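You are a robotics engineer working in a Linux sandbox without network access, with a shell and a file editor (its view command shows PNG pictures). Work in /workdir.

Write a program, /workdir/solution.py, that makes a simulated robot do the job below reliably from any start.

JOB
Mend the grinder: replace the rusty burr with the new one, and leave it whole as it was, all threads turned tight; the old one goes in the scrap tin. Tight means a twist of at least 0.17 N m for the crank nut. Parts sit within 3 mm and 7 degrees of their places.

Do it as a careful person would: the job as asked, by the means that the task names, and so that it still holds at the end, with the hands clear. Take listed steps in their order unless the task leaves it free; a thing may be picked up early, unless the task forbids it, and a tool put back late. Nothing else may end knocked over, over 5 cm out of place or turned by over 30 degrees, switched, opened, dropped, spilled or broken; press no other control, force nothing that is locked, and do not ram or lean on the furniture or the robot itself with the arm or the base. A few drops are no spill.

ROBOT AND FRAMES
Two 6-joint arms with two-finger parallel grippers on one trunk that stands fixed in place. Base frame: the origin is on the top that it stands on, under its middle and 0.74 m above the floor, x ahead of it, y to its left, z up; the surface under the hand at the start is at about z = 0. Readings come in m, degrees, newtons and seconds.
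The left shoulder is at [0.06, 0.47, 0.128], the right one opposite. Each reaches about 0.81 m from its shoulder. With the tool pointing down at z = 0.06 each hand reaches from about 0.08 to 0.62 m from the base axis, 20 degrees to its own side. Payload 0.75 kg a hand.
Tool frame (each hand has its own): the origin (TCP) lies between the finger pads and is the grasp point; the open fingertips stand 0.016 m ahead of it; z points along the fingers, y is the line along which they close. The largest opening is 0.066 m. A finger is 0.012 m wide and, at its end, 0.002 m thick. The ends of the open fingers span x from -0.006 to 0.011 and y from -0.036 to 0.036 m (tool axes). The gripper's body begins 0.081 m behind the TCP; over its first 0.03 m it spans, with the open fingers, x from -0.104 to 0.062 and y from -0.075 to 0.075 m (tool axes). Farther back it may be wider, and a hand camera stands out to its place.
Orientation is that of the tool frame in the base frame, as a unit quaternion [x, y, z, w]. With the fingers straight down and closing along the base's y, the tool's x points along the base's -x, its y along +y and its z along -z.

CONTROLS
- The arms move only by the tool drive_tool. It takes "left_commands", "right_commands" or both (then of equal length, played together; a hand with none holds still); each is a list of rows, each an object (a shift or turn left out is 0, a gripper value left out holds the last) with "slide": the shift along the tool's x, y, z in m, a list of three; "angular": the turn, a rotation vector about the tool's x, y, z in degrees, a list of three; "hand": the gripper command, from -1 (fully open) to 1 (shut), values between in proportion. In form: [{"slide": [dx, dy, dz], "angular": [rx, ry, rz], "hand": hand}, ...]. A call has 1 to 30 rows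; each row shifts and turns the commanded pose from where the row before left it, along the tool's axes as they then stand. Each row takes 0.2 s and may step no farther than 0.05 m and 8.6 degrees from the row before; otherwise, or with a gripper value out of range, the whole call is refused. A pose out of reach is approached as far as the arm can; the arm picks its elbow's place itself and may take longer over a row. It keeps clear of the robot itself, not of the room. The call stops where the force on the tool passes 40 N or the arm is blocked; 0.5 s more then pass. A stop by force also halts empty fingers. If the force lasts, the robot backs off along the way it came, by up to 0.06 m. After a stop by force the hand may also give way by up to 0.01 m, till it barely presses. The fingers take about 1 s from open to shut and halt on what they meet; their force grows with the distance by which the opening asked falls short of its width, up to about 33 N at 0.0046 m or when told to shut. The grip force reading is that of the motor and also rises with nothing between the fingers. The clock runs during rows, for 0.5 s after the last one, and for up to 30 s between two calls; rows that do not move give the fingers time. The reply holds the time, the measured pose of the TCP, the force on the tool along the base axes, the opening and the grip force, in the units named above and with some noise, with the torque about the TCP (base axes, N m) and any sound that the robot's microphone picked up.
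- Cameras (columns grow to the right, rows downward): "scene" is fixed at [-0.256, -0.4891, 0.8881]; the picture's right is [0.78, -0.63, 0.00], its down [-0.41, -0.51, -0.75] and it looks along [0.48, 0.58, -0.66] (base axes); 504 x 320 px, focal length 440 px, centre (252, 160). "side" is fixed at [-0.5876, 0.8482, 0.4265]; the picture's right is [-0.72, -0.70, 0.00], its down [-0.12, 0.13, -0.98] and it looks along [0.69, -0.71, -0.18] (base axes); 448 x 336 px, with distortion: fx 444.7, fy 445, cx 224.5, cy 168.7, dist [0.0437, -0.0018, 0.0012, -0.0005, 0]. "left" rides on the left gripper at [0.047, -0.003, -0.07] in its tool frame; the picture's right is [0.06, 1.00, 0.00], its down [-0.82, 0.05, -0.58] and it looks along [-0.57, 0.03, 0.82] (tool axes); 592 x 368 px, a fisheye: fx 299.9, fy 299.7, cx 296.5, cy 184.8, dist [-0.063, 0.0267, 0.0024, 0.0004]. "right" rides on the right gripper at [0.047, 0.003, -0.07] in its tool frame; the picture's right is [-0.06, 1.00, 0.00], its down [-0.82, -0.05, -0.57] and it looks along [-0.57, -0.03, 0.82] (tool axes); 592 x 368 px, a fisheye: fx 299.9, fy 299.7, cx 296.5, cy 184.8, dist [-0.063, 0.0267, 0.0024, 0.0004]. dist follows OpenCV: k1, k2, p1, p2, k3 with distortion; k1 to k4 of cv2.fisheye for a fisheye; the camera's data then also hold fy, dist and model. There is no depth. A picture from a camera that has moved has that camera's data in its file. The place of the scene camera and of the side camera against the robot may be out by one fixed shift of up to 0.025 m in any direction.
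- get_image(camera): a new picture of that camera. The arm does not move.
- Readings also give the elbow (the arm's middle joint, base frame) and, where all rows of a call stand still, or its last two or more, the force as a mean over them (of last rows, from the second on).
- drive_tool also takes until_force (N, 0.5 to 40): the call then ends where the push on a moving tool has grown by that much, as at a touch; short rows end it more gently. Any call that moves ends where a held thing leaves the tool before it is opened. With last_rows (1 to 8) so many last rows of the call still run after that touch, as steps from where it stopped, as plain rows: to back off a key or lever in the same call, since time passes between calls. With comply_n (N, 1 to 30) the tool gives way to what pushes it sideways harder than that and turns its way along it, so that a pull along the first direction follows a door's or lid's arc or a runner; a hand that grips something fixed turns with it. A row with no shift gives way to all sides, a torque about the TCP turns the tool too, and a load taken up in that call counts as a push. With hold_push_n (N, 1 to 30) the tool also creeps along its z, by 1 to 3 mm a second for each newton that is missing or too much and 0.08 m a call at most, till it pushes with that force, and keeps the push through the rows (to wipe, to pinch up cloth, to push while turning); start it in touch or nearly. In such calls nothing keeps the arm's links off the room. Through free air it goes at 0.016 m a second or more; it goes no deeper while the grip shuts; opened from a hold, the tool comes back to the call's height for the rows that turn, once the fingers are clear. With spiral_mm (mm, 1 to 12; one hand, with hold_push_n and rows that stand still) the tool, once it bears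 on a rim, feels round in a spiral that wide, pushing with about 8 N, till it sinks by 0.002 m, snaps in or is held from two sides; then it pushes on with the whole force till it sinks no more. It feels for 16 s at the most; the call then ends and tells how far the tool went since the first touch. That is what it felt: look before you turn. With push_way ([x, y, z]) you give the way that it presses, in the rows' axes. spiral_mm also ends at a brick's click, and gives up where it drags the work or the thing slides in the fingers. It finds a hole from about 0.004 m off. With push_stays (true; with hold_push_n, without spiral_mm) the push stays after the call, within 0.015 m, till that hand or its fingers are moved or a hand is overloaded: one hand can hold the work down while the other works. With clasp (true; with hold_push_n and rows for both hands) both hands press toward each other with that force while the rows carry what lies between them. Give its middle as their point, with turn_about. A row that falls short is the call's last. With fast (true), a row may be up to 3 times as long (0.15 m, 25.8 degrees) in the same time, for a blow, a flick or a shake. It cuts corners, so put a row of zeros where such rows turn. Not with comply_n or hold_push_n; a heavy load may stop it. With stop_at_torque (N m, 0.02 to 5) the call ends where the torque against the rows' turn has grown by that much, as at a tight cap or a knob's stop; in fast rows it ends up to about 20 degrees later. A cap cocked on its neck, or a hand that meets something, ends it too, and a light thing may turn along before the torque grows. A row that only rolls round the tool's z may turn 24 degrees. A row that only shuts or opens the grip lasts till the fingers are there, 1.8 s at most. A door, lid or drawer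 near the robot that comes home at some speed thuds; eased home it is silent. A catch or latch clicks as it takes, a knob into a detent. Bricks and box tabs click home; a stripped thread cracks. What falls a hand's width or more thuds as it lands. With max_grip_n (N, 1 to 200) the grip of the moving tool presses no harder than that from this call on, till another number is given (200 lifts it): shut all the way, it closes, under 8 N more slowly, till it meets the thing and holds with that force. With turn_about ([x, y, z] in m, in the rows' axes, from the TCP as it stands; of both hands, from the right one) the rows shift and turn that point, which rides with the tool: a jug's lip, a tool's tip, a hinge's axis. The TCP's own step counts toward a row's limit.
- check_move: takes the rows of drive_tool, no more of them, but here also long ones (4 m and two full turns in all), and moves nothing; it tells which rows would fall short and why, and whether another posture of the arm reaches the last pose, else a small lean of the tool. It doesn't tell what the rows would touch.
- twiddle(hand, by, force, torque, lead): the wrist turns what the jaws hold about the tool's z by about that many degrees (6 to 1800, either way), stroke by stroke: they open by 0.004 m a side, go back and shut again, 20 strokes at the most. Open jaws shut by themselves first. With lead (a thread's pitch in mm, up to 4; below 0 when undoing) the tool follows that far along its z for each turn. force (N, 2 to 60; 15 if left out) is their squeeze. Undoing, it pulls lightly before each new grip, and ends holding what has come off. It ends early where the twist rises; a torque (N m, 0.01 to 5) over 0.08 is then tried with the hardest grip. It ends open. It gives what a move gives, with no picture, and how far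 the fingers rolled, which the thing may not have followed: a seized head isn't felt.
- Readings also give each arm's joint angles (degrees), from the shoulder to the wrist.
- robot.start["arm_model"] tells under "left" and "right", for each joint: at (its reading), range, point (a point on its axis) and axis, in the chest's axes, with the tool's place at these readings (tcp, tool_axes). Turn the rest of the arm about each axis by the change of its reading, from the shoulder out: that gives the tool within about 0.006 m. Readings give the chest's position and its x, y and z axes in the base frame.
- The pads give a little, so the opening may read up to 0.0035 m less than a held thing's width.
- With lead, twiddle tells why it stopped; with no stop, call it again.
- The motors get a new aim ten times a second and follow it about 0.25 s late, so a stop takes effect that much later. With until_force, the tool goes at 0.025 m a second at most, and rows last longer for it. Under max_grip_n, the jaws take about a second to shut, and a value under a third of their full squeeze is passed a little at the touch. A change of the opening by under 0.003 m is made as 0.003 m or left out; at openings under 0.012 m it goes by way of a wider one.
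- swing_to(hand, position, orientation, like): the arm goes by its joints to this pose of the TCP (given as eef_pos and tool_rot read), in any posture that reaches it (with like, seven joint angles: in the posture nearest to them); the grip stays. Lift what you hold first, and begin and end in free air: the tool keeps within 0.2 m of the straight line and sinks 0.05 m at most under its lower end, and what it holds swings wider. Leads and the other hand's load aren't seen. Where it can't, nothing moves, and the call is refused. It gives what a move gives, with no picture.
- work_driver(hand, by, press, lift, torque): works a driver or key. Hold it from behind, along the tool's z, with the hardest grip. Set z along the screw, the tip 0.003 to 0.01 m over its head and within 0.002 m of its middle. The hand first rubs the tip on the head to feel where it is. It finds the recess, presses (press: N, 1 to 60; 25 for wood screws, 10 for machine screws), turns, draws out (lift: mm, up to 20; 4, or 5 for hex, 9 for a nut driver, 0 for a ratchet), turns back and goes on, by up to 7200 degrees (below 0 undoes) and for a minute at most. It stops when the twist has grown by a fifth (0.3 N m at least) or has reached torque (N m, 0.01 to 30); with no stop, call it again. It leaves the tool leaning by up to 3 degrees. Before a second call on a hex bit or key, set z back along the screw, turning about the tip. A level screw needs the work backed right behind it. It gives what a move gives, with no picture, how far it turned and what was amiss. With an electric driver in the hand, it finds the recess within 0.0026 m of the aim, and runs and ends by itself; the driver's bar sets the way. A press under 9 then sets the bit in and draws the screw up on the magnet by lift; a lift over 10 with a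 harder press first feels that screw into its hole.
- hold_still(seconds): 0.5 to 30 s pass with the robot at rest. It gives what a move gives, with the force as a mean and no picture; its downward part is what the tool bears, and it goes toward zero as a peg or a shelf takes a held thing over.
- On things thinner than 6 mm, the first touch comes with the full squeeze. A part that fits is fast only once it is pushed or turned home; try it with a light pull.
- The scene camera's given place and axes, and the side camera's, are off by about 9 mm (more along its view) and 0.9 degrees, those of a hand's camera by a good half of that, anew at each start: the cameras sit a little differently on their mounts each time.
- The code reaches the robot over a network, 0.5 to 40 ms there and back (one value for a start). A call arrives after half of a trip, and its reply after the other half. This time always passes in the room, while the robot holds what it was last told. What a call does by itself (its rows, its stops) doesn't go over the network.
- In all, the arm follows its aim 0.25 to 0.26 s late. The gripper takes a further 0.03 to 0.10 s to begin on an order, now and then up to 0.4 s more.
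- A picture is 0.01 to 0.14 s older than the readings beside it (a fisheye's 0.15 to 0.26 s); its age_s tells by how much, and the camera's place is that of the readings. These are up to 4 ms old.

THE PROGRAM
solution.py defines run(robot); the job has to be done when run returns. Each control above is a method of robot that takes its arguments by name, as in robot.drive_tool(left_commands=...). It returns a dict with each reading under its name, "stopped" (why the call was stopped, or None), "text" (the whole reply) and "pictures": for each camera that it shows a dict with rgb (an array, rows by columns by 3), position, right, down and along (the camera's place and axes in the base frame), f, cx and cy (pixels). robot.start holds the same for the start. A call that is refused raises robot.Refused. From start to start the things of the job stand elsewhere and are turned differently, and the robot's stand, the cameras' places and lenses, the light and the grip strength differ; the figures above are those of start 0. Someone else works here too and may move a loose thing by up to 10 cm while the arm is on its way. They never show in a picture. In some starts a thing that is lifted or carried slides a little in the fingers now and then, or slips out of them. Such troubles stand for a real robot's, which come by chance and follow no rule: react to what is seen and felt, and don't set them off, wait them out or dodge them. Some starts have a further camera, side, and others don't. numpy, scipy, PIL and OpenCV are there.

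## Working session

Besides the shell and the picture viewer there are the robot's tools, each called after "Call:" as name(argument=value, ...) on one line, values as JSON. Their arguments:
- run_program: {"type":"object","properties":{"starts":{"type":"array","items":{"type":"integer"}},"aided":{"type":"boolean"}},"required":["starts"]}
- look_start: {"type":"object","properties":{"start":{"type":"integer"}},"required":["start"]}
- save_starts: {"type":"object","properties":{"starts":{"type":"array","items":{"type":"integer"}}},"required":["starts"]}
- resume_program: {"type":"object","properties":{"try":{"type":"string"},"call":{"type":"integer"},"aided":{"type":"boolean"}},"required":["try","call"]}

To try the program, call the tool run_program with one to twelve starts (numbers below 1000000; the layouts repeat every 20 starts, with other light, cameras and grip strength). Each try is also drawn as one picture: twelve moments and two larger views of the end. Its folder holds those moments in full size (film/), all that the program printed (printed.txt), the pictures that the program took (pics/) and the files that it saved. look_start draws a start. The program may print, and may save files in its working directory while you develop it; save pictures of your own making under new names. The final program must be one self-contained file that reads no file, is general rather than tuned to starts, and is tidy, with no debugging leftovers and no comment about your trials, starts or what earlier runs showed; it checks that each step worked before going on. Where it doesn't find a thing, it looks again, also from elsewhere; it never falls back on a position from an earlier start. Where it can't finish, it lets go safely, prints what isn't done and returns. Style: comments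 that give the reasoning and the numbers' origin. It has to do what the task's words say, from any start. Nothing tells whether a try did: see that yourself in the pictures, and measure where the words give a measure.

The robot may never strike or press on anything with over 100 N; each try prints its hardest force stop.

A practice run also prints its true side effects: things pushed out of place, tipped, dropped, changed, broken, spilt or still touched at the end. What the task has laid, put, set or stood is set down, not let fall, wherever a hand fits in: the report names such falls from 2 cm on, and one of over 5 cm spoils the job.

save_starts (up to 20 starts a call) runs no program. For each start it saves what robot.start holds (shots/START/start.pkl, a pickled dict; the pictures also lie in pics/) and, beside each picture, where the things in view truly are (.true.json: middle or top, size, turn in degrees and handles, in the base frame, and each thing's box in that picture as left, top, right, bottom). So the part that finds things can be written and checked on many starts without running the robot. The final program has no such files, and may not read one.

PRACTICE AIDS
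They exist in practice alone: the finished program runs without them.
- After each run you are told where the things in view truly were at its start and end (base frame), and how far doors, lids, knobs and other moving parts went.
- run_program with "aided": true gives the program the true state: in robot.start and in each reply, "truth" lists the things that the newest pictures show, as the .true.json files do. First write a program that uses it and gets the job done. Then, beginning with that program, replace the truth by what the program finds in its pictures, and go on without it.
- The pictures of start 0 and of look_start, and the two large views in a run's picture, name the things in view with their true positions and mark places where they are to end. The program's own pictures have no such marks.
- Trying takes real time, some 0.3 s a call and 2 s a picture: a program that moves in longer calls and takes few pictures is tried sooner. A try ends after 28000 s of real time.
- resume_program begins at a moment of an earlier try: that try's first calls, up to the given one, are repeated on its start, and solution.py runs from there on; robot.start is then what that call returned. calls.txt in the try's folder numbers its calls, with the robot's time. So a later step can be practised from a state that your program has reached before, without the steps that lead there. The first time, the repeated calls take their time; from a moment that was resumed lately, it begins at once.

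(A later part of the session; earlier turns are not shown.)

```bash
cd /workdir; cat src/e_room.py src/f_scene.py
```

```text
# ---------------------------------------------------------------- finding things

def table_grid(cell):
    x, y = np.meshgrid(np.arange(-0.15, 0.75, cell), np.arange(-0.7, 0.7, cell), indexing="ij")
    return np.dstack([x, y, 0 * x])


def disc(radius, cell):
    n = math.ceil(radius / cell)
    return np.hypot(*np.mgrid[-n:n + 1, -n:n + 1]) * cell


def blobs(view, thing, on=0.0, count=4):
    """Places at which the picture, seen as a map from above, shows the thing's blob."""
    inner, outer = thing.radii
    cell = max(2 * MM, outer / 12)
    grid = table_grid(cell) + (thing.anchor[2] - thing.foot + on) * UP
    like, shown = (np.float32(a) for a in view.match(thing.stuff, grid))
    r = disc(2.1 * outer, cell)

    def mean(mask):
        mask = np.float32(mask / mask.sum())
        return cv2.filter2D(like, -1, mask) / np.maximum(cv2.filter2D(shown, -1, mask), 0.7)

    score = mean((r >= inner) & (r <= outer)) - mean((r > 1.6 * outer) & (r < 2.1 * outer))
    for _ in range(count):
        i, j = np.unravel_index(score.argmax(), score.shape)
        if score[i, j] < 0.15:
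            return
        score[np.linalg.norm(grid - grid[i, j], axis=2) < 1.5 * outer] = 0
        yield grid[i, j]


def guesses(view, thing, place, on):
    """For each way a thing can rest, the turns that lay its outline best round a blob."""
    eye = view.T[:3, 3]
    pixel = np.linalg.norm(place - eye) / view.focal[0]
    extent = np.linalg.norm(thing.hull - thing.anchor, axis=1).max()
    step = np.clip(7 * pixel / extent, 4 * DEG, 20 * DEG)
    for rest in thing.rests:
        height = apply(thing.lying(on * UP, rest), thing.anchor)[2]
        at = eye + (place - eye) * (height - eye[2]) / (place[2] - eye[2])
        period = thing.period if abs(rest[2, 2]) > 0.99 else 2 * math.pi
        poses = [pose(at, rot(yaw * UP) @ rest) @ pose(-thing.anchor)
                 for yaw in np.linspace(0, period, 1 + int(period / step), endpoint=False)]
        scores = np.array([best_shift(view, outline(view, thing.solids, inv(view.T) @ T),
                                      SEEK * extent ** 0.5 / pixel)[1] for T in poses])
        peaks = scores * (scores >= np.maximum(np.roll(scores, 1), np.roll(scores, -1)))
        yield from (poses[i] for i in np.argsort(-peaks)[:3] if peaks[i] > 0)


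SEEK = 0.04


def identify(view, thing, poses, others=()):
    """The best fit from any of the poses: resting as guessed, or leaning on something."""
    def refit(T, tilt, **options):
        return measure(view, thing, T, (8, 8, 3, tilt, tilt, 10), others,
                       about=inv(T) @ pose(thing.centre(T)), **options)

    fits = sorted((refit(T, 0.6, shift=18) for T in poses), key=evidence, reverse=True)
    best = fits[0] if fits else NO_FIT
    for found in fits[:3] if len(thing.rests) > 1 else ():
        found = refit(found.T, 15) if found.count else found
        if evidence(found) > 1.15 * evidence(best):
            best = found
    return best


def measure(view, thing, guess, spread, others=(), solids=None, about=None, **options):
    """Fits a thing near the pose guess; others are (thing, pose) pairs that may hide it."""
    eye = inv(view.T)
    hiding = [(solid, eye @ T) for other, T in others for solid in other.solids]
    spread = np.array(spread) * np.repeat([MM, DEG], 3)
    found = fit(view, lambda T: outline(view, solids or thing.solids, T, hiding, spacing=4),
                eye @ guess, spread, thing.middle if about is None else about, **options)
    trace(view, thing, solids or thing.solids, hiding, guess, found)  #D
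    return found._replace(T=view.T @ found.T)


def evidence(found):
    """Edge points that bear a fit out, less half as many as do not."""
    return found.count * (1.5 - 0.5 / max(found.share, 0.01))


def convincing(found):
    return found.share > 0.55 and found.count >= 16


# ---------------------------------------------------------------- where there is room

class Room:
    """Maps of the table: the heights of what stands on it, and where it was seen to be bare."""

    CELL = 5 * MM
    # Room kept round obstacles, sideways and above: at the least, and by choice.
    MARGINS = ((7 * MM, 3 * MM), (25 * MM, 18 * MM))

    def __init__(self, shoulders):
        self.grid = table_grid(self.CELL)
        self.robot = np.float32(self.within((0, 0), 0.06))
        for shoulder in shoulders:
            self.robot += 0.03 * self.within(shoulder, 0.14) + 0.12 * self.within(shoulder, 0.07)
        # Till the leaflet is found, its height may be met anywhere.
        self.leaflet = np.full_like(self.robot, 0.265)

    def within(self, place, radius):
        return np.linalg.norm(self.grid[..., :2] - place[:2], axis=2) < radius

    def cells(self, points):
        cells = np.round((points[..., :2] - self.grid[0, 0, :2]) / self.CELL).astype(int)
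        return np.clip(cells, 0, np.array(self.robot.shape) - 1)

    def at(self, chart, points):
        cells = self.cells(points)
        return chart[cells[..., 0], cells[..., 1]]

    def heights(self, things):
        heights = np.maximum(self.robot, self.leaflet)
        for thing in things:
            for solid in thing.solids:
                points, layer = apply(thing.T, solid.hull), np.zeros_like(heights)
                cv2.fillConvexPoly(layer, cv2.convexHull(np.int32(self.cells(points)[:, ::-1])),
                                   float(points[:, 2].max()))
                heights = np.maximum(heights, layer)
        return heights

    def floors(self, things):
        """For each of the margins, the height that any point of the hand has to stay above."""
        heights = self.heights(things)
        return [cv2.dilate(np.where(heights > 0, heights + above, -1).astype(np.float32),
                           np.uint8(disc(beside, self.CELL) <= beside + MM))
                for beside, above in self.MARGINS]

    def depths(self, floors, hand, T, points):
        """How far the tool at T has to rise to clear each floor; the forearm counts too."""
        wrist, elbow = hand.links(T)
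        side = 0.03 * way(hand.bearing(wrist) + math.pi / 2)
        arm = np.linspace(wrist, elbow, 16) - 0.035 * UP
        points = np.vstack([apply(T, points), arm, arm + side, arm - side])
        return np.array([(self.at(floor, points) - points[:, 2]).max() for floor in floors])

    def bare(self, view):
        """Where a picture shows the table top, and which cells it shows at all."""
        like, shown = view.match("table", self.grid)
        return cv2.medianBlur(np.float32(like), 3) > 0.5, shown

    def find_leaflet(self, views, near):
        """The leaflet is an easel 0.42 m wide: find its foot line, with table before it and
        paper behind it. From there it rises to 0.265 m within 0.09 m and is 0.195 m deep."""
        table = np.any([self.bare(view)[0] for view in views], 0)
        paper = np.any([view.match("steel", self.grid)[0] > 0.5 for view in views], 0) & ~table
        chart = np.float32(paper) - table
        x, y = np.mgrid[-45:46, -45:46] * self.CELL
        best = (0.3, None, None)
        for yaw in np.arange(-60, 61, 2) * DEG:
            depth, along = x * math.cos(yaw) + y * math.sin(yaw), y * math.cos(yaw) - x * math.sin(yaw)
            mask = np.sign(depth) * (np.abs(depth) < 0.03) * (np.abs(along) < 0.21)
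            score = cv2.filter2D(chart, -1, np.float32(mask / np.abs(mask).sum()),
                                 borderType=cv2.BORDER_CONSTANT) * self.within(near, 0.33)
            if score.max() > best[0]:
                best = (score.max(), self.grid.reshape(-1, 3)[score.argmax()], yaw)
        _, foot, yaw = best
        say("leaflet", best[0], foot, yaw and yaw / DEG)  #D
        if foot is None:
            return False
        depth, along = (self.grid - foot) @ way(yaw), (self.grid - foot) @ way(yaw + math.pi / 2)
        self.leaflet = np.float32(np.clip(depth * 0.265 / 0.09, 0.01, 0.265)
                                  * ((depth > -5 * MM) & (depth < 0.2) & (np.abs(along) < 0.22)))
        return True

    def route(self, floors, hand, goal, points):
        """The shortest way to goal: straight or bowed to a side, and lifted over what is below.
        A load is raised before it goes across, so that it is never swung toward a thing."""
        start, best = hand.T, (math.inf, None)
        line = goal[:3, 3] - start[:3, 3]
        turn = abs(hand.roll_at(goal) - hand.roll_at(start))
        shares = np.linspace(0, 1, 3 + int(max(np.linalg.norm(line) / 0.012, turn / (5 * DEG))))
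        straight = [hand.between(start, goal, share) for share in shares]
        aside = way(math.atan2(line[1], line[0]) + math.pi / 2)
        for bow in (0, 0.06, -0.06, 0.12, -0.12, 0.2, -0.2):
            poses = [pose(bow * math.sin(math.pi * s) * aside) @ T for s, T in zip(shares, straight)]
            least, wanted = np.array([self.depths(floors, hand, T, points) for T in poses]).T
            most = np.array([hand.headroom(T) for T in poses])
            lifts = taut(shares, np.clip(wanted, 0, 0.3))
            if hand.load:
                level = np.array([T[2, 3] for T in poses])
                lifts = np.maximum.accumulate((level + lifts)[::-1])[::-1] - level
            lifts = np.minimum(lifts, most)
            poses = [raised(T, lift) for T, lift in zip(poses, lifts)]
            if (least > lifts).any() or min(apply(T, points)[:, 2].min() for T in poses) < 0:
                continue
            poses.append(goal)
            places = np.array([T[:3, 3] for T in [start] + poses])
            cost = (np.linalg.norm(np.diff(places, axis=0), axis=1).sum() + abs(bow)
                    + 10 * np.clip(wanted - lifts, 0, 0.03).max())
            best = min(best, (cost, poses), key=lambda option: option[0])
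        return best[1]


def taut(x, y):
    """The heights of a string pulled tight over the points (x, y)."""
    corners = []
    for point in zip(x, y):
        while len(corners) > 1:
            (x0, y0), (x1, y1) = corners[-2:]
            if (y1 - y0) * (point[0] - x0) > (point[1] - y0) * (x1 - x0):
                break
            corners.pop()
        corners.append(point)
    return np.interp(x, *zip(*corners))


# ---------------------------------------------------------------- what is where

class Scene:
    """Knows where the things are, moves the hands among them and looks at them."""

    def __init__(self, robot):
        self.hands = [Hand(robot, "left"), Hand(robot, "right")]
        self.room = Room([hand.shoulder for hand in self.hands])
        self.body, self.tin = body(), tin()
        self.nut, self.crank, self.hopper = nut(), crank(), hopper()
        self.old, self.new = burr("rusty burr", "rust", "rust"), burr("new burr", "steel", "mirror")
        self.everything = [self.body, self.tin, self.nut, self.crank, self.hopper, self.old, self.new]
        # How unsure the joint offsets of both arms are, and the grinder's x, y and turn.
        self.doubt = np.diag(np.r_[np.tile([0.6, 0.7, 0.9, 2.5, 2.5, 2.5], 2) * DEG,
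                                   0.05, 0.05, 10 * DEG] ** 2)

    def things(self, *but):
        held = [hand.load for hand in self.hands]
        return [thing for thing in self.everything
                if thing.T is not None and thing not in held and thing not in but]

    def over(self, below, place, reach):
        return below.T is not None and (np.abs(apply(inv(below.T), place)[:2]) < reach).all()

    def mounted(self, thing):
        return thing.T is not None and self.over(self.body, thing.T[:3, 3], 0.06)

    def grinder(self):
        return [thing for thing in self.things() if self.mounted(thing)]

    def misfit(self, part):
        """Shift and turn of a part against its place in the grinder."""
        about = pose(part.foot * UP)
        error = gap(about, inv(self.body.T) @ part.T @ about)
        error[5] = wrap(error[5], part.period) if part.period else 0
        return error

    def lies(self, part):
        """Seated means well within the task's 3 mm and 7 degrees."""
        if self.mounted(part):
            error = self.misfit(part)
            near = np.linalg.norm(error[:3]) < 2.8 * MM and np.linalg.norm(error[3:]) < 6.5 * DEG
            return "seat" if near else "grinder"
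        return "tin" if self.over(self.tin, part.T[:3, 3], (0.05, 0.04)) else "table"

    # ------------------------------------------------------------ moving about

    def shape(self, hand):
        points = hand_points(hand.width)
        return np.vstack([points, hand.load.points(hand.held)]) if hand.load else points

    def travel(self, hand, goal):
        """One arm moves at a time, while the other waits over its own side of the table."""
        for other in self.hands:
            if other is not hand:
                self.rest(other)
        self.go(hand, goal)

    def go(self, hand, goal):
        route = self.room.route(self.room.floors(self.things()), hand, goal, self.shape(hand))
        if route is None:
            raise Setback(f"the {hand.side} hand has no clear way to {np.round(goal[:3, 3], 2)}")
        if not hand.load:
            route = route[:-2:2] + route[-2:]
        hand.line(*route, step=0.015 if hand.load else 0.027)

    def rest(self, hand):
        place = (0.28, hand.shoulder[1], 0.32)
        if np.linalg.norm(hand.T[:3, 3] - place) > 0.05:
            self.go(hand, pose(place, downward(0)))

    def viewpoint(self, hand, target, distance, heading=None):
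        """A pose that shows target just under the fingertips, 22 degrees from the tool's z."""
        heading = hand.bearing(target) if heading is None else heading
        floors, shape = self.room.floors(self.things()), self.shape(hand)
        heights = self.room.heights([thing for thing in self.things()
                                     if not self.over(thing, target, 0.03)])
        options = []
        for turn, lean, further in itertools.product((0, 25, -25, 50, -50, 90, -90),
                                                     (0, 10, 20, 30), (1, 1.25, 1.6)):
            R = downward(heading + turn * DEG, lean * DEG)
            eye = target - distance * further * R @ (-math.sin(22 * DEG), 0, math.cos(22 * DEG))
            T, sight = pose(eye - R @ hand.eye[:3, 3], R), np.linspace(eye, target, 30)[:-3]
            cost = abs(turn) / 60 + lean / 30 + 2 * (further - 1) + hand.strain(T)
            if (cost < math.inf and hand.headroom(T) > 0
                    and self.room.depths(floors, hand, T, shape)[1] < 0):
                hidden = self.leaflet_found and (self.room.at(heights, sight) > sight[:, 2]).any()
                options.append((cost + 3 * hidden, T))
        return min(options, key=lambda option: option[0])[1] if options else None

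    def look_at(self, hand, target, distance, heading=None):
        T = self.viewpoint(hand, target, distance, heading)
        if T is None:
            return None
        if np.linalg.norm(gap(hand.T, T) * (1, 1, 1, 0.1, 0.1, 0.1)) > 0.015:
            self.travel(hand, T)
        return hand.look()

    def nearest(self, place):
        busy = [hand for hand in self.hands if hand.load]
        return busy[0] if busy else min(
            self.hands, key=lambda hand: np.linalg.norm(hand.shoulder[:2] - place[:2]))

    # ------------------------------------------------------------ measuring

    def around(self, place, *but):
        """What may hide a thing at place."""
        return ([(thing, thing.T) for thing in self.things(*but) if thing.seen
                 and np.linalg.norm(thing.T[:2, 3] - place[:2]) < 0.2]
                + [(hand.load, hand.T @ hand.held) for hand in self.hands
                   if hand.load and hand.load not in but])

    def calibrate(self, hand, view, found):
        """The grinder stands upright and fast, so its picture tells how far the joints' readings
        are off. A Kalman step; the offsets drift a little with posture and load."""
        mine = slice(0, 6) if hand is self.hands[0] else slice(6, 12)
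        in_camera, about = inv(view.T) @ found.T @ self.body.middle, self.body.middle

        def error(x):
            camera = hand.fk(hand.q + x[mine])[0] @ hand.eye
            return gap(about, inv(upright(x[12], x[13], 0, x[14])) @ camera @ in_camera)

        P = self.doubt
        P[mine, mine] += np.eye(6) * (0.1 * DEG) ** 2
        noise = (np.linalg.inv(found.info + np.eye(6))
                 + np.diag(np.repeat([0.1 * MM, 0.1 * DEG], 3) ** 2))
        x = before = np.r_[self.hands[0].offset, self.hands[1].offset, self.body.T[:2, 3],
                           yaw_of(self.body.T)]
        say("  calibrate", hand.side, mmdeg(error(x)), round(found.share, 2), found.count)  #D
        for _ in range(3):
            J = np.array([error(x + 1e-6 * unit) - error(x) for unit in np.eye(15)]).T / 1e-6
            gain = P @ J.T @ np.linalg.inv(J @ P @ J.T + noise)
            x = before - gain @ (error(x) + J @ (before - x))
        self.doubt = P - gain @ J @ P
        hand.offset = x[mine]
        self.hands[0].offset, self.hands[1].offset = x[:6], x[6:12]
        shift = upright(x[12], x[13], 0, x[14]) @ inv(self.body.T)
        for thing in self.grinder():
            thing.T = shift @ thing.T
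        view.T = hand.T @ hand.eye

    def sight(self, hand, view):
        """Corrects a hand by the grinder, if the picture shows enough of it."""
        whole = [self.body] + [self.hopper] * (self.hopper in self.things() and self.hopper.seen
                                               and self.lies(self.hopper) == "seat")
        solids = [solid for thing in whole for solid in thing.solids]
        others = self.around(self.body.T[:3, 3], *whole)
        for options in ({"reaches": (6, 4, 3, 2, 2)}, {"shift": 24}):
            found = measure(view, self.body, self.body.T, (4, 4, 4, 1.5, 1.5, 1.5), others, solids,
                            **options)
            if convincing(found) and found.count > 60:
                self.calibrate(hand, view, found)
                return True
        return False

    def face_grinder(self, hand, heading=None):
        """A close picture of the grinder, by which the hand has been corrected."""
        heading = hand.bearing(self.body.T[:3, 3]) if heading is None else heading
        for turn, distance in ((0, 0.22), (0, 0.28), (30, 0.25), (-30, 0.25)):
            view = self.look_at(hand, self.body.T[:3, 3] + 0.11 * UP, distance, heading + turn * DEG)
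            if view and self.sight(hand, view):
                return view
        raise Setback("the grinder is not to be seen where it stood")

    def spot(self, view, thing):
        """Finds a thing standing on the table or in the tin: where it was, else anywhere."""
        known = [] if thing.T is None else [thing.T]
        for guess in itertools.chain(known, candidates(view, thing)):
            place = apply(guess, thing.anchor)
            if self.over(self.body, place, (0.066, 0.082)) or self.room.at(
                    self.room.leaflet * self.leaflet_found, place) > 0.03:
                continue
            in_tin = thing is not self.tin and self.over(self.tin, place, 0.05)
            yaw = yaw_of(guess)
            if known and thing.period:
                yaw = yaw_of(thing.T) + wrap(yaw - yaw_of(thing.T), thing.period)
            guess = thing.standing(*guess[:2, 3], yaw, TIN_FLOOR * in_tin)
            found = max((measure(view, thing, guess @ upright(0, 0, 0, turn * DEG), (8, 8, 3, 0.6, 0.6, 10),
                                 self.around(place, thing, self.tin))
                         for turn in ((0, 90) if thing is self.tin else (0,))), key=lambda f: f.share)
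            if convincing(found):
                self.note(thing, found.T)
                return True
        return False

    def note(self, thing, T):
        middle = (T @ thing.middle)[:3, 3]
        thing.T, thing.seen = upright(*middle, yaw_of(T)) @ inv(thing.middle), True
        say("  note", thing.name, versus(thing))  #D

    def spot_mounted(self, view, part):
        """Finds a part on the grinder: in its seat, or stuck on the way there."""
        others, best = self.around(self.body.T[:3, 3], part), NO_FIT
        yaw, about = yaw_of(self.body.T), pose(part.pad * UP)
        for height in [0] + part.gates + [THREAD] * (part is self.nut):
            turns = np.arange(0, part.period or 1, 20 * DEG) if height else [0]
            # Till the nut clamps it, the crank hangs to its knob's side by 4 degrees.
            for turn, droop in itertools.product(turns, [0, 4 * DEG][:1 + (part is self.crank)]):
                guess = (upright(*self.body.T[:2, 3], height, yaw + turn) @ about
                         @ pose(R=rot([droop, 0, 0])) @ inv(about))
                found = measure(view, part, guess, (0.6, 0.6, 3, 2, 2, 8), others, about=about)
                best = max(best, found, key=lambda f: f.share * convincing(f))
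            if best.share > 0.7:
                break
        if convincing(best):
            if part.period and abs(wrap(yaw_of(best.T) - yaw_of(part.T))) > part.period / 2:
                best = best._replace(T=best.T @ upright(0, 0, 0, part.period))
            part.T, part.seen = best.T, True
            say("  mounted", part.name, mmdeg(self.misfit(part)), round(best.share, 2), versus(part))  #D
        return convincing(best)

    def weigh(self, hand, view):
        """Measures how the part sits in the fingers. They centre it between them and keep it
        parallel to them, but it may slide or swing along the pads."""
        part, best = hand.load, NO_FIT
        others, pad = self.around(hand.T[:3, 3], part), pose(PAD)
        for swing in (0, 8, -8, 18, -18):
            held = pad @ pose(R=rot([0, swing * DEG, 0])) @ inv(pad) @ hand.held
            found = measure(view, part, hand.T @ held, (3, 1, 3, 1, 4, 3), others,
                            about=inv(held) @ pad)
            best = max(best, found, key=lambda f: f.share * convincing(f))
            if best.share > 0.75:
                break
        if convincing(best):
            held = inv(hand.T) @ best.T
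            say("  weigh", part.name, mmdeg(gap(hand.held @ pose(part.pad * UP), held @ pose(part.pad * UP))), round(best.share, 2), best.count)  #D
            hand.held = held
        return convincing(best)

    # ------------------------------------------------------------ searching

    def lookouts(self, near):
        """Pictures of the table, beginning at the place near and going farther and farther."""
        places = [np.array([x, y, 0.0]) for x in (0.12, 0.27, 0.42) for y in np.linspace(-0.4, 0.4, 6)]
        places.sort(key=lambda place: np.linalg.norm(place[:2] - near[:2]))
        first = near * (1, 1, 0)
        for place, turn, distance in ([(first, 0, 0.25), (first, 50, 0.33)]
                                      + [(place, 0, 0.38) for place in places]):
            hand = self.nearest(place)
            if self.room.at(self.room.leaflet * self.leaflet_found, place) < 0.1:
                view = self.look_at(hand, place, distance, hand.bearing(place) + turn * DEG)
                if view:
                    yield view

    def locate(self, thing, hand=None):
        """Looks for a thing where it was last, then round about."""
        near = self.body.T[:3, 3] if thing.T is None else apply(thing.T, thing.middle[:3, 3])
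        thing.seen = False
        if thing.T is not None and self.over(self.body, near, 0.11) and near[2] > 0.09:
            hand = hand or self.nearest(near)
            for turn in (0, 50):
                view = self.face_grinder(hand, heading_of(hand.T) + turn * DEG if hand.roll_at(hand.T) ** 2 < 1
                                         else hand.bearing(near) + turn * DEG)
                if self.spot_mounted(view, thing):
                    return
            thing.T = None
        elif hand:
            view = self.look_at(hand, near, 0.2, heading_of(hand.T))
            if view and self.spot(view, thing):
                return
        if not any(self.spot(view, thing) for view in self.lookouts(near)):
            raise Trouble(f"the {thing.name} is not to be found")

    def find_grinder(self, hand):
        """Finds the whole grinder with a hand whose readings may still be off by degrees."""
        solids = self.body.solids + self.hopper.solids + self.crank.solids
        side = np.sign(hand.shoulder[1])
        places = [(x, side * y, 0.1) for y in (0.05, 0.2, -0.1, 0.35) for x in (0.25, 0.15, 0.38)]
        if self.body.T is not None:
            places = [self.body.T[:3, 3] + 0.1 * UP] + places
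        for place in places:
            view = self.look_at(hand, np.array(place), 0.32)
            for guess in candidates(view, self.body) if view else ():
                found = max((measure(view, self.body, upright(*guess[:3, 3], yaw * DEG),
                                     (15, 15, 15, 4, 4, 10), (), solids,
                                     reaches=(16, 12, 9, 6, 4, 3, 2, 2))
                             for yaw in range(0, 360, 30)), key=lambda f: f.share * f.count)
                if convincing(found) and found.count > 100:
                    if self.body.T is None:
                        for thing in (self.body, self.nut, self.crank, self.hopper, self.old):
                            thing.T, thing.seen = upright(*found.T[:2, 3], 0, yaw_of(found.T)), True
                    self.calibrate(hand, view, found)
                    return True
        return False

    def survey(self):
        """Each hand is corrected by the grinder from three sides and then maps its half."""
        self.leaflet_found, views = False, []
        hands = sorted(self.hands, key=lambda hand: abs(hand.T[1, 3]))
        for hand in hands:
            if not self.find_grinder(hand):
                raise Trouble(f"the {hand.side} hand does not find the grinder")
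            place = self.body.T[:3, 3]
            for turn in (-40, 40):
                view = self.look_at(hand, place + 0.1 * UP, 0.28, hand.bearing(place) + turn * DEG)
                if view and self.sight(hand, view):
                    views.append(view)
            for out, heading in ((0.05, 0), (0.2, 0)):
                view = self.look_at(hand, place + (0.05, out * np.sign(hand.shoulder[1]), 0), 0.38, heading)
                if view:
                    views.append(view)
        self.leaflet_found = self.room.find_leaflet(views, self.body.T[:3, 3])
        if not self.leaflet_found:
            raise Trouble("the leaflet is not to be found, so it cannot be kept clear of")
        # From here on the grinder is the fixed point that the hands are corrected by.
        self.doubt[12:], self.doubt[:, 12:] = 0, 0
        say("survey", versus(self.body), [hand.offset / DEG for hand in self.hands])  #D
        for thing in (self.tin, self.new):
            if not any(self.spot(view, thing) for view in views):
                self.locate(thing)
```

```bash
cd /workdir; head -c 29000 src/g_job.py
```

```text
# ---------------------------------------------------------------- the job

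PITCH = 1 * MM
THREAD = 6 * MM
STROKE = 160 * DEG
NUT_OPEN = 0.036
TIGHT = 0.17
TRIES = 8


class Job(Scene):
    """Takes the parts from place to place."""

    tight = False

    # ------------------------------------------------------------ choosing grips and places

    def effort(self, floors, hand, part, T, lift):
        """How awkward it is for the open hand to stand at T and to rise by lift from there."""
        strain = max(hand.strain(T), hand.strain(raised(T, lift)))
        if strain == math.inf:
            return strain
        least, wanted = self.room.depths(floors, hand, T, part.hand_shape)
        return math.inf if least > 0 else strain + 25 * np.clip(wanted, 0, 0.04)

    def goals(self, part, where):
        """The poses that would do for a part, and the floors and the lift that go with them."""
        if where == "tin":
            poses = [part.standing(*self.tin.T[:2, 3], yaw * DEG, TIN_FLOOR) for yaw in range(0, 360, 15)]
            return poses, self.room.floors(self.things(part, self.tin)), 0.05
        step = 2 * math.pi if part is self.hopper else part.period or 15 * DEG
        poses = [self.body.T @ upright(0, 0, 0, yaw) for yaw in np.arange(0, 6.2, step)]
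        return poses, self.room.floors(self.things(part, *self.grinder())), part.clear + 4 * MM

    def best_goal(self, hand, part, grip, poses, floors, lift):
        return min(((self.effort(floors, hand, part, P @ grip, lift), P) for P in poses),
                   key=lambda option: option[0])

    def plan(self, part, where):
        """Hand, grip and goal for a part. The goal is None where it has to go onto the table,
        be it to stay there or for the other hand to take it on."""
        if self.mounted(part):
            _, floors, lift = self.goals(part, "seat")
            lift -= self.misfit(part)[2]
        else:
            floors, lift = self.room.floors(self.things(part, self.tin)), 0.03
        goals = None if where == "table" else self.goals(part, where)
        options = []
        for hand, (grip, cost) in itertools.product(self.hands, part.grips):
            cost += self.effort(floors, hand, part, part.T @ grip, lift)
            if cost < math.inf:
                options.append((cost + 3, hand, grip, None))
                if goals:
                    more, goal = self.best_goal(hand, part, grip, *goals)
                    options.append((cost + more, hand, grip, goal))
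        if not options:
            raise Trouble(f"neither hand can take the {part.name} where it lies")
        cost, hand, grip, goal = min(options, key=lambda option: option[0])
        say("plan", part.name, where, hand.side, round(cost, 2), "turn", round(heading_of(grip) / DEG), "lean", round(180 - tilt_of(grip) / DEG), "direct" if goal is not None else "park")  #D
        return hand, grip, goal

    def parking(self, hand, part, grip, where):
        """A place on the table with room round it, seen to be bare, from which the part can go on
        to where it is wanted."""
        target = self.tin if where == "tin" else self.body
        taker = hand if where == "table" else min(
            self.hands, key=lambda other: np.linalg.norm(other.shoulder[:2] - target.T[:2, 3]))
        floors = self.room.floors(self.things(part))
        taken = self.room.heights(self.things(part)) > 0
        if part is not self.new and not self.mounted(self.new):
            taken |= self.room.within(self.new.T[:3, 3], 0.06)
        space = cv2.distanceTransform(np.uint8(~taken), cv2.DIST_L2, 5) * Room.CELL
        options = []
        for place in self.room.grid[::4, ::4].reshape(-1, 3):
            away = np.linalg.norm(place - self.body.T[:3, 3])
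            if away > 0.36 or place[0] < 0.06 or self.room.at(space, place) < 0.04:
                continue
            for turn in (0, 30, -30, 60, -60):
                P = part.standing(*place[:2], hand.bearing(place) + turn * DEG - heading_of(grip))
                if hand.strain(P @ grip) == math.inf:
                    continue
                free = self.room.at(space, part.points(P)).min()
                if free > 0.025:
                    again = P @ upright(0, 0, 0, taker.bearing(place) - hand.bearing(place)) @ grip
                    options.append((3 * away + 20 * max(0, 0.07 - free) + sum(
                        self.effort(floors, who, part, T, 0.08)
                        for who, T in ((hand, P @ grip), (taker, again))), P))
        options = [P for cost, P in sorted(options, key=lambda option: option[0]) if cost < math.inf]
        for _ in range(5):
            if not options:
                break
            P = options[0]
            view = None if hand.load else self.look_at(hand, (P @ part.middle)[:3, 3], 0.3)
            if view is None:
                return P
            bare, shown = self.room.bare(view)
            if not self.mounted(self.new) and part is not self.new:
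                before = self.new.T
                if self.spot(view, self.new) and np.linalg.norm(gap(before, self.new.T)[:3]) > 0.02:
                    return self.parking(hand, part, grip, where)
            near = lambda chart: cv2.blur(np.float32(chart), (9, 9))
            doubtful, covered = near(~bare), near(shown & ~bare)
            for option in options[:60]:
                if self.room.at(doubtful, part.points(option)).max() < 0.1:
                    say("parking", part.name, option[:2, 3], round(yaw_of(option) / DEG))  #D
                    return option
            options = [P for P in options[1:] if self.room.at(covered, part.points(P)).max() < 0.1]
        raise Trouble(f"there is no room on the table for the {part.name}")

    # ------------------------------------------------------------ taking

    def reach_for(self, hand, part, grip):
        """Brings the open fingers round a part, looking twice on the way."""
        if self.mounted(part):
            hand.jaws(OPEN)
            self.face_grinder(hand, heading_of(part.T @ grip))
            T = self.upright_on_shaft(part) @ grip
            self.travel(hand, raised(T, min(0.022, hand.headroom(T))))
            self.sight(hand, hand.look())
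        else:
            hand.jaws(OPEN)
            for back, up in ((0.045, 0.075), (0.005, 0.03)):
                before, T = part.T, part.T @ grip
                self.travel(hand, pose(up * UP - back * way(heading_of(T))) @ T)
                part.seen = False
                if not self.spot(hand.look(), part):
                    raise Setback(f"the {part.name} is not where it was")
                if np.linalg.norm(gap(before @ grip, part.T @ grip) * (1, 1, 1, 0, 0, 0.1)) > 0.025:
                    raise Setback(f"the {part.name} has been moved")
            T = part.T @ grip
            hand.line(raised(T, 0.025))
        if part.opening < OPEN:
            hand.jaws(part.opening)
        hand.line(raised(T, 3 * MM), step=0.007)
        hand.settle(T, within=0.7 * MM)
        say("  at grip", mmdeg(gap(T, hand.T)))  #D

    def upright_on_shaft(self, part):
        error = self.misfit(part)
        if self.lies(part) == "seat":
            error[:3] = 0
        return upright(*(self.body.T @ pose(error[:3]))[:3, 3], yaw_of(part.T))

    def lift(self, hand):
        """Straight up till the part is off the shaft or the table; then a look at it."""
        part = hand.load
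        P = hand.T @ hand.held
        on_shaft = self.over(self.body, P[:3, 3], 0.03)
        rise = part.clear + 8 * MM - P[2, 3] if on_shaft else 0.02 - (P[2, 3] + part.foot)
        if rise > 0:
            T = raised(hand.T, min(rise, hand.headroom(hand.T)))
            hand.line(T, step=0.005)
            hand.settle(T, within=1.5 * MM, tries=3)
        if not self.weigh(hand, hand.look()):
            say("  not weighed")  #D

    # ------------------------------------------------------------ putting

    def height(self, hand, T):
        return hand.T[2, 3] - T[2, 3]

    def release(self, hand, part):
        hand.relax()
        hand.let_go(max(hand.width, part.opening))
        hand.line(raised(hand.T, min(0.03, hand.headroom(hand.T))), step=0.006)

    def set_down(self, hand, goal):
        """Lowers the part till the arm stops following its command."""
        part = hand.load
        self.travel(hand, raised(goal @ inv(hand.held), 0.035))
        view = hand.look()
        self.weigh(hand, view)
        if self.over(self.tin, goal[:3, 3], 0.03):
            if not self.spot(view, self.tin):
                self.locate(self.tin)
            if not self.over(self.tin, goal[:3, 3], 0.012):
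                raise Setback("the tin has been moved")
        T = goal @ inv(hand.held)
        hand.line(raised(T, 0.008), step=0.007)
        hand.settle(raised(T, 0.006), within=1.5 * MM, tries=3)
        for depth in (3, 6, 9):
            hand.line(raised(T, -depth * MM), step=0.003, touching=True)
            if self.height(hand, T) > (2.5 - depth) * MM:
                break
        say("  down", mmdeg(gap(T, hand.T)), depth, hand.force)  #D
        self.release(hand, part)

    def creep(self, hand, T, lowest):
        """Down in steps of 2 mm, keeping to the axis, as far as lowest or till something bars it."""
        for height in np.arange(self.height(hand, T) - 2 * MM, lowest - MM, -2 * MM):
            hand.settle(raised(T, height), within=0.3 * MM, tries=1)
            say("    creep", round(height / MM, 1), mmdeg(gap(T, hand.T)), hand.force)  #D
            if self.height(hand, T) - height > 3 * MM:
                break

    def wiggle(self, hand, goal, lowest):
        """Bears lightly on the part and circles it, turning it to and fro, till it sinks."""
        T, start = goal @ inv(hand.held), self.height(hand, goal @ inv(hand.held))
        for radius, turn in itertools.product((0.8, 1.6, 2.6), (0, 3, -3)):
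            hand.line(*[pose(radius * MM * way(a) + (start - 3.5 * MM) * UP) @ goal
                        @ upright(0, 0, 0, turn * radius / 1.6 * DEG) @ inv(hand.held)
                        for a in np.arange(0, 6.3, 0.52)], touching=True)
            say("    wiggle", radius, turn, mmdeg(gap(T, hand.T)), hand.force)  #D
            if self.height(hand, T) < max(lowest, start - 2.5 * MM):
                return True
        return False

    def lower(self, hand, T, height):
        if self.height(hand, T) > height + 2 * MM:
            hand.settle(raised(T, self.height(hand, T)), within=1.5 * MM, tries=3)
            hand.line(raised(T, height), step=0.005)

    def insert(self, hand, goal):
        """Threads the part onto the shaft and takes it down as far as it goes without turning."""
        part, T = hand.load, goal @ inv(hand.held)
        hover = raised(T, part.clear + 8 * MM)
        self.travel(hand, raised(hover, min(0, hand.headroom(hover))))
        self.lower(hand, T, part.gates[0] + 7 * MM)
        view = hand.look()
        self.sight(hand, view)
        if not self.weigh(hand, view):
            raise Setback(f"the {part.name} is not to be made out in the fingers")
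        T = goal @ inv(hand.held)
        hand.settle(raised(T, part.gates[0] + 4 * MM), within=0.35 * MM)
        say("  over gate", mmdeg(gap(T, hand.T)), versus(part, hand))  #D
        for gate in part.gates:
            self.lower(hand, T, gate + 5 * MM)
            self.creep(hand, T, gate - 5 * MM)
            if self.height(hand, T) > gate - 3 * MM and not self.wiggle(hand, goal, gate - 3 * MM):
                raise Setback(f"the {part.name} does not go on")
        seat = THREAD if part is self.nut else 0
        self.creep(hand, T, seat - 4 * MM)
        if self.height(hand, T) > seat + 3 * MM and not self.wiggle(hand, goal, seat + 2 * MM):
            raise Setback(f"the {part.name} does not go home")
        say("  home", mmdeg(gap(T, hand.T)), versus(part, hand))  #D

    # ------------------------------------------------------------ the nut

    def centre_on_nut(self, hand, left):
        """The pads hold the nut from 4 mm under to 7 mm over the planned height."""
        place = apply(self.body.T, self.nut.grips[0][0][:3, 3] + (left + MM) * UP)
        hand.settle(pose(place, downward(heading_of(hand.T))), within=1.1 * MM, tries=5)

    def new_bite(self, hand, roll, left):
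        """Opens, rolls the wrist back and shuts again on the nut, left above its seat."""
        hand.relax()
        hand.let_go(NUT_OPEN)
        if np.abs(apply(inv(self.body.T), hand.T[:3, 3])[:2]).max() > 3.5 * MM:
            self.centre_on_nut(hand, left)
        hand.roll(roll)
        for higher in (0, 2 * MM, -2 * MM):
            self.centre_on_nut(hand, left + higher)
            hand.jaws(0)
            say("  bite at", round(left / MM, 1), apply(inv(self.body.T), hand.T[:3, 3]) * 1000, hand.width)  #D
            if abs(hand.width - self.nut.width) < 1.6 * MM:
                return
            hand.jaws(NUT_OPEN)
        raise Setback("the fingers do not find the nut on the shaft")

    def stroke(self, hand, to, **options):
        """Turns the nut; tells how far that raised it, and whether the twist ended the stroke."""
        start = hand.q[5]
        stopped = hand.roll(to, **options)
        say("  stroke", round(start / DEG), round(hand.q[5] / DEG), hand.twist, hand.width)  #D
        return PITCH * (hand.q[5] - start) / (2 * math.pi), stopped

    def unscrew(self, hand):
        """A short wrench to break the nut loose, then long strokes till a light pull lifts it.
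        On a nut that is still fast the fingers would walk off, so the twist ends a long stroke."""
        part, self.tight = self.nut, False
        left, roll, fast = max(0, self.misfit(part)[2]), hand.command[5], True
        part.seen = False
        for _ in range(14):
            self.new_bite(hand, roll, min(left, THREAD))
            if fast:
                self.stroke(hand, roll + 24 * DEG, step=6 * DEG)
            rise, fast = self.stroke(hand, STROKE, step=12 * DEG, stop_at_torque=0.12)
            left += rise
            if left > THREAD:
                before = hand.T[2, 3]
                hand.line(raised(hand.T, 9 * MM), step=0.003, touching=True)
                say("  pull", (hand.T[2, 3] - before) * 1000, hand.force)  #D
                if hand.T[2, 3] - before > 4 * MM:
                    part.T = hand.T @ inv(part.grips[0][0])
                    return hand.take(part)
            roll = 0 if fast else -STROKE
        raise Setback("the nut does not come off")

    def screw_on(self, hand, left):
        """Strokes till the twist rises, then the last few degrees by feel."""
        idle, self.nut.seen = [], False
        for _ in range(14):
            rise, stopped = self.stroke(hand, -STROKE, step=8 * DEG, stop_at_torque=0.1)
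            left = max(0, left + rise)
            if not stopped:
                idle.append(hand.twist)
            elif left < 2 * PITCH and self.tighten(hand, np.median(idle or [0.13])):
                self.tight = True
                return self.release(hand, self.nut)
            self.new_bite(hand, STROKE, left)
        raise Setback("the nut does not come tight")

    def tighten(self, hand, idle):
        """Small steps from rest, till the twist beyond the wrist's idle friction is half as much
        again as TIGHT, or as far over it as the fingers can hold. Each bite is short, since they
        walk off a nut that no longer turns."""
        best = 0
        for bite in range(3):
            self.new_bite(hand, (8 - 8 * bite) * DEG, 0)
            twists = [0]
            for _ in range(10):
                hand.roll(hand.command[5] - 2 * DEG)
                twists.append(hand.twist - idle)
                best = max(best, np.mean(twists[-2:]))
                if best > 1.5 * TIGHT:
                    say("  tight", idle, np.array(twists), hand.width)  #D
                    return True
            say("  not tight", idle, np.array(twists), hand.width)  #D
        return best > 1.25 * TIGHT

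    # ------------------------------------------------------------ the steps

    def done(self, part, where):
        return self.lies(part) == where and (self.tight or part is not self.nut or where != "seat")

    def bring(self, part, where):
        """Takes a part to the "table", the "tin" or its "seat", and sees that it is there."""
        hand = None
        for _ in range(TRIES):
            try:
                if not (hand and hand.load):
                    if not part.seen:
                        self.locate(part, hand)
                    if self.done(part, where):
                        return
                    hand, grip, goal = self.plan(part, where)
                    spare = self.parking(hand, part, grip, where) if goal is None else None
                    self.reach_for(hand, part, grip)
                    if part is not self.nut or not self.mounted(part):
                        hand.take(part)
                    elif where == "seat" and self.misfit(part)[2] < THREAD - PITCH:
                        left = max(0, self.misfit(part)[2])
                        self.new_bite(hand, STROKE, left)
                        self.screw_on(hand, left)
                        continue
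                    else:
                        self.unscrew(hand)
                self.lift(hand)
                if spare is None:
                    cost, goal = self.best_goal(hand, part, inv(hand.held), *self.goals(part, where))
                    if cost == math.inf:
                        spare = self.parking(hand, part, inv(hand.held), where)
                if spare is not None:
                    turn = heading_of(spare @ grip) - heading_of(spare @ inv(hand.held))
                    self.set_down(hand, spare @ upright(0, 0, 0, 0 if part.period else turn))
                elif where == "tin":
                    self.set_down(hand, goal)
                else:
                    self.insert(hand, goal)
                    if part is self.nut:
                        self.screw_on(hand, THREAD)
                    else:
                        self.release(hand, part)
            except Setback as setback:
                print(f"Trying again: {setback}.")
                say("SETBACK", setback)  #D
                if hand and not hand.load:
                    self.release(hand, part)
        raise Trouble(f"the {part.name} could not be brought to the {where}")

    def steps(self):
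        return [("find the grinder, the new burr and the tin", self.survey),
                ("take the crank nut off", lambda: self.bring(self.nut, "table")),
                ("take the crank off", lambda: self.bring(self.crank, "table")),
                ("take the hopper off", lambda: self.bring(self.hopper, "table")),
                ("put the rusty burr in the tin", lambda: self.bring(self.old, "tin")),
                ("seat the new burr", lambda: self.bring(self.new, "seat")),
                ("put the hopper back", lambda: self.bring(self.hopper, "seat")),
                ("put the crank back", lambda: self.bring(self.crank, "seat")),
                ("screw the crank nut tight", lambda: self.bring(self.nut, "seat"))]

    def leave(self):
        """Whatever is still held goes onto the table, and the hands go clear."""
        for hand in self.hands:
            for _ in range(3):
                try:
                    if hand.load:
                        self.lift(hand)
                        self.set_down(hand, self.parking(hand, hand.load, inv(hand.held), "table"))
                    self.rest(hand)
                    break
                except (Trouble, hand.robot.Refused) as trouble:
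                    print(f"The {hand.side} hand is not clear yet: {trouble}.")


def run(robot):
    robot = recorded(robot)  #D
    job = Job(robot)  #F
    job, first = resumed(lambda: Job(robot))  #D
    steps = job.steps()
    del steps[:first]  #D
    try:
        while steps:
            say("=====", steps[0][0]); checkpoint(job, 9 - len(steps))  #D
            steps[0][1]()
            steps.pop(0)
    except (Trouble, robot.Refused) as trouble:
        print(f"Stopped: {trouble}. Not done: {'; '.join(name for name, _ in steps)}.")
        say("STOPPED", trouble)  #D
    job.leave()
    say("END", len(steps), robot.last["t"])  #D
```

```bash
cd /workdir; cat build.py; cat dev/ed.py; cat dev/load.py; cat dev/idtest.py; cat dev/drops.py; ls dev src; ls runs | tail -20
```

```text
"""python3 build.py dev [run step] | final"""
import sys,glob,re
src=''.join(open(f).read() for f in sorted(glob.glob('/workdir/src/*.py')))
if sys.argv[1]=='dev':
    src=open('/workdir/dev/debug.py').read()+''.join(l for l in src.splitlines(True) if not l.rstrip().endswith('#F'))
    if len(sys.argv)>2: src=src.replace('RESUME = None',f'RESUME = ({sys.argv[2]!r},{int(sys.argv[3])})')
else:
    src=''.join(l for l in src.splitlines(True) if not l.rstrip().endswith('#D')).replace('  #F\n','\n')
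compile(src,'solution.py','exec')
open('/workdir/solution.py','w').write(src); print(len(src.splitlines()),'lines')
def sub(path, old, new, count=1):
    path='/workdir/src/'+path
    s=open(path).read(); assert old in s, (path, old); open(path,'w').write(s.replace(old,new,count))
def between(path, a, b, new):
    path='/workdir/src/'+path
    s=open(path).read(); i=s.index(a); j=s.index(b,i+1) if b else len(s); open(path,'w').write(s[:i]+new+s[j:])
A,B,C,D,E,F,G='a_base.py','b_vision.py','c_model.py','d_hand.py','e_room.py','f_scene.py','g_job.py'
import glob,pickle,sys
import numpy as np
np.set_printoptions(suppress=True,precision=2,linewidth=200)
exec(compile(open('/workdir/dev/debug.py').read()+''.join(open(f).read() for f in sorted(glob.glob('/workdir/src/*.py'))),'core','exec'))
from plot import grid
def draw(view,sets,s=2,crop=None,gain=1,text=None):
    im=cv2.resize(np.clip(view.rgb[:,:,::-1]*gain,0,255).astype(np.uint8),None,fx=s,fy=s,interpolation=cv2.INTER_CUBIC)
    for uv,c in sets:
        for u in uv: cv2.circle(im,tuple(np.round(((u+0.5)*s-0.5)*8).astype(int)),8,c,-1,cv2.LINE_AA,3)
    if view.fisheye: im=im[::-1,::-1]
    if crop: im=im[int(crop[1]*s):int(crop[3]*s),int(crop[0]*s):int(crop[2]*s)]
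    im=np.ascontiguousarray(im)
    if text: cv2.putText(im,text,(3,14),0,0.5,(0,255,255),1)
    return im
def marks(view,edge):
    if len(edge.pixels)==0: return []
    off,sure=find_edges(view,edge,2); g=(sure>0)&(np.abs(off)<1.2)
    return [(edge.pixels[g],(255,255,0)),(edge.pixels[~g],(255,0,255))]
def shots(path,cam=None):
    L=pickle.load(open(path+'/log.pkl','rb')); out=[]; last=L[0][2]
    for n,k,r in L:
        if n=='note' : continue
        if 'left_eef_pos' in r: last=r
        if n=='get_image' and (cam is None or k['camera']==cam): out.append((View(r['pictures'][k['camera']]),last,k['camera'],r.get('truth')))
    return L[0][2],out
def read_pose(r,cam): return pose(r[cam+'_eef_pos'],Rotation.from_quat(r[cam+'_tool_rot']).as_matrix())

def stream(path):
    f=open(path,'rb')
    while True:
        try: yield pickle.load(f)
        except (EOFError,pickle.UnpicklingError): return
def pictures(run):
    out=[None]; last=None
    for n,k,r in stream(f'/workdir/runs/{run}/log.pkl'):
        if 'left_eef_pos' in r: last=r
        if n=='get_image': out.append((r['pictures'][k['camera']],k['camera'],last,r.get('truth')))
    return out
import sys,time; sys.path.insert(0,'/workdir/dev')
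from drops import *
from multiprocessing import Pool
cv2.setNumThreads(1)
def make(n): return {'crank nut':nut,'crank':crank,'hopper':hopper,'rusty burr':lambda:burr("rusty burr", "rust", "rust"),'new burr':lambda:burr("new burr", "steel", "mirror")}[n]()
def one(d):
    t0=time.time(); v=view_of(d); th=make(d['part']); c=np.array(d['t']['centre']); B=body(); B.T=d['body']
    res=[]
    for k,p in enumerate(blobs(v,th)):
        if np.linalg.norm((p-c)[:2])<(0.065 if th.name=='crank' else 0.04):
            res.append((identify(v,th,guesses(v,th,p,0),[(B,B.T)]),k))
    if not res: return crop(d,v,text='NOBLOB'),f"{d['run']} {d['part']} {d['tag']} t{d['t']['tilt']} NOBLOB"
    f,k=max(res,key=lambda r:evidence(r[0]))
    e=outline(v,th.solids,inv(v.T)@f.T,[(s,inv(v.T)@B.T) for s in B.solids],4) if f.count else None
    tilt=tilt_of(f.T)/DEG; err=(th.centre(f.T)-c)*1000
    ok=abs(tilt-d['t']['tilt'])<12 and np.linalg.norm(err)<14
    return crop(d,v,marks(v,e) if e else [],text=f'{tilt:.0f} {f.share:.2f}/{f.count}'+('' if ok else ' BAD')),f"{d['run']} {d['part']} {d['tag']} t{d['t']['tilt']} -> {tilt:.0f} err {err.round()} share {f.share:.2f} n {f.count} blob {k} {time.time()-t0:.1f}s {'' if ok else 'BAD'}"
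if __name__=='__main__':
    tags=[int(x) for x in sys.argv[1].split(',')]
    D=[d for d in samples(*([sys.argv[3]] if len(sys.argv)>3 else [])) if d['tag'] in tags and (len(sys.argv)<3 or sys.argv[2] in d['part']) and d['t']['call']>0]
    D=[d for d in D if not (d['part']=='new burr' and d['run'] in ('023_start13','023_start3','023_start7'))]
    D.sort(key=lambda d:d['part'])
    R=Pool(2).map(one,D,1)
    for _,s in R: print(s)
    grid([r[0] for r in R][:48],8,'/workdir/v/a.png')
import sys; sys.path.insert(0,'/workdir/dev')
from load import *
TN = {'crank': 'grinder crank', 'hopper': 'grinder hopper'}
def samples(pattern='/workdir/runs/023_*/data.pkl'):
    for f in sorted(glob.glob(pattern)):
        for d in stream(f):
            d['run']=f.split('/')[-2]; d['t']=d['truth'][TN.get(d['part'],d['part'])]
            if d['t']['centre'][2]<0.06: yield d
def view_of(d):
    v=View(d['pic']); v.T=d['cam']; hide_fingers(v,d['width'],inv(d['eye'])); return v
def crop(d,v,sets=(),size=240,text=''):
    c=apply(inv(v.T),np.array(d['t']['centre'])); px=v.project(c); half=max(d['t']['size'])*0.8/np.linalg.norm(c)*300+8
    s=size/2/half; M=np.array([[-s,0,size/2+s*px[0]],[0,-s,size/2+s*px[1]]])
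    im=cv2.warpAffine(np.clip(v.rgb[:,:,::-1],0,255).astype(np.uint8),M,(size,size),flags=cv2.INTER_CUBIC)
    for uv,col in sets:
        for u in uv: cv2.circle(im,tuple(np.round((M@np.r_[u,1])*8).astype(int)),8,col,-1,cv2.LINE_AA,3)
    cv2.putText(im,f"{d['run'][9:]}.{d['tag']} t{d['t']['tilt']} "+text,(3,14),0,0.45,(0,255,255),1)
    return im
if __name__=='__main__':
    ims=[crop(d,view_of(d)) for d in samples() if d['tag']==int(sys.argv[1])]
    grid(ims,8,'/workdir/v/a.png')
dev:
__pycache__
ba.py
cal.py
debug.py
dims.py
drops.py
ed.py
exp.py
exp_drop.py
fing.py
fing2.py
geo.py
idtest.py
kin.py
lag.py
load.py
motion.py
p.pkl
plot.py
stats.py
t1.py
vis.py

src:
a_base.py
b_vision.py
c_model.py
d_hand.py
e_room.py
f_scene.py
g_job.py
022_start10
022_start11
022_start2
022_start3
022_start5
022_start6
022_start8
022_start9
023_start10
023_start11
023_start13
023_start14
023_start15
023_start17
023_start2
023_start3
023_start4
023_start5
023_start7
023_start9
```

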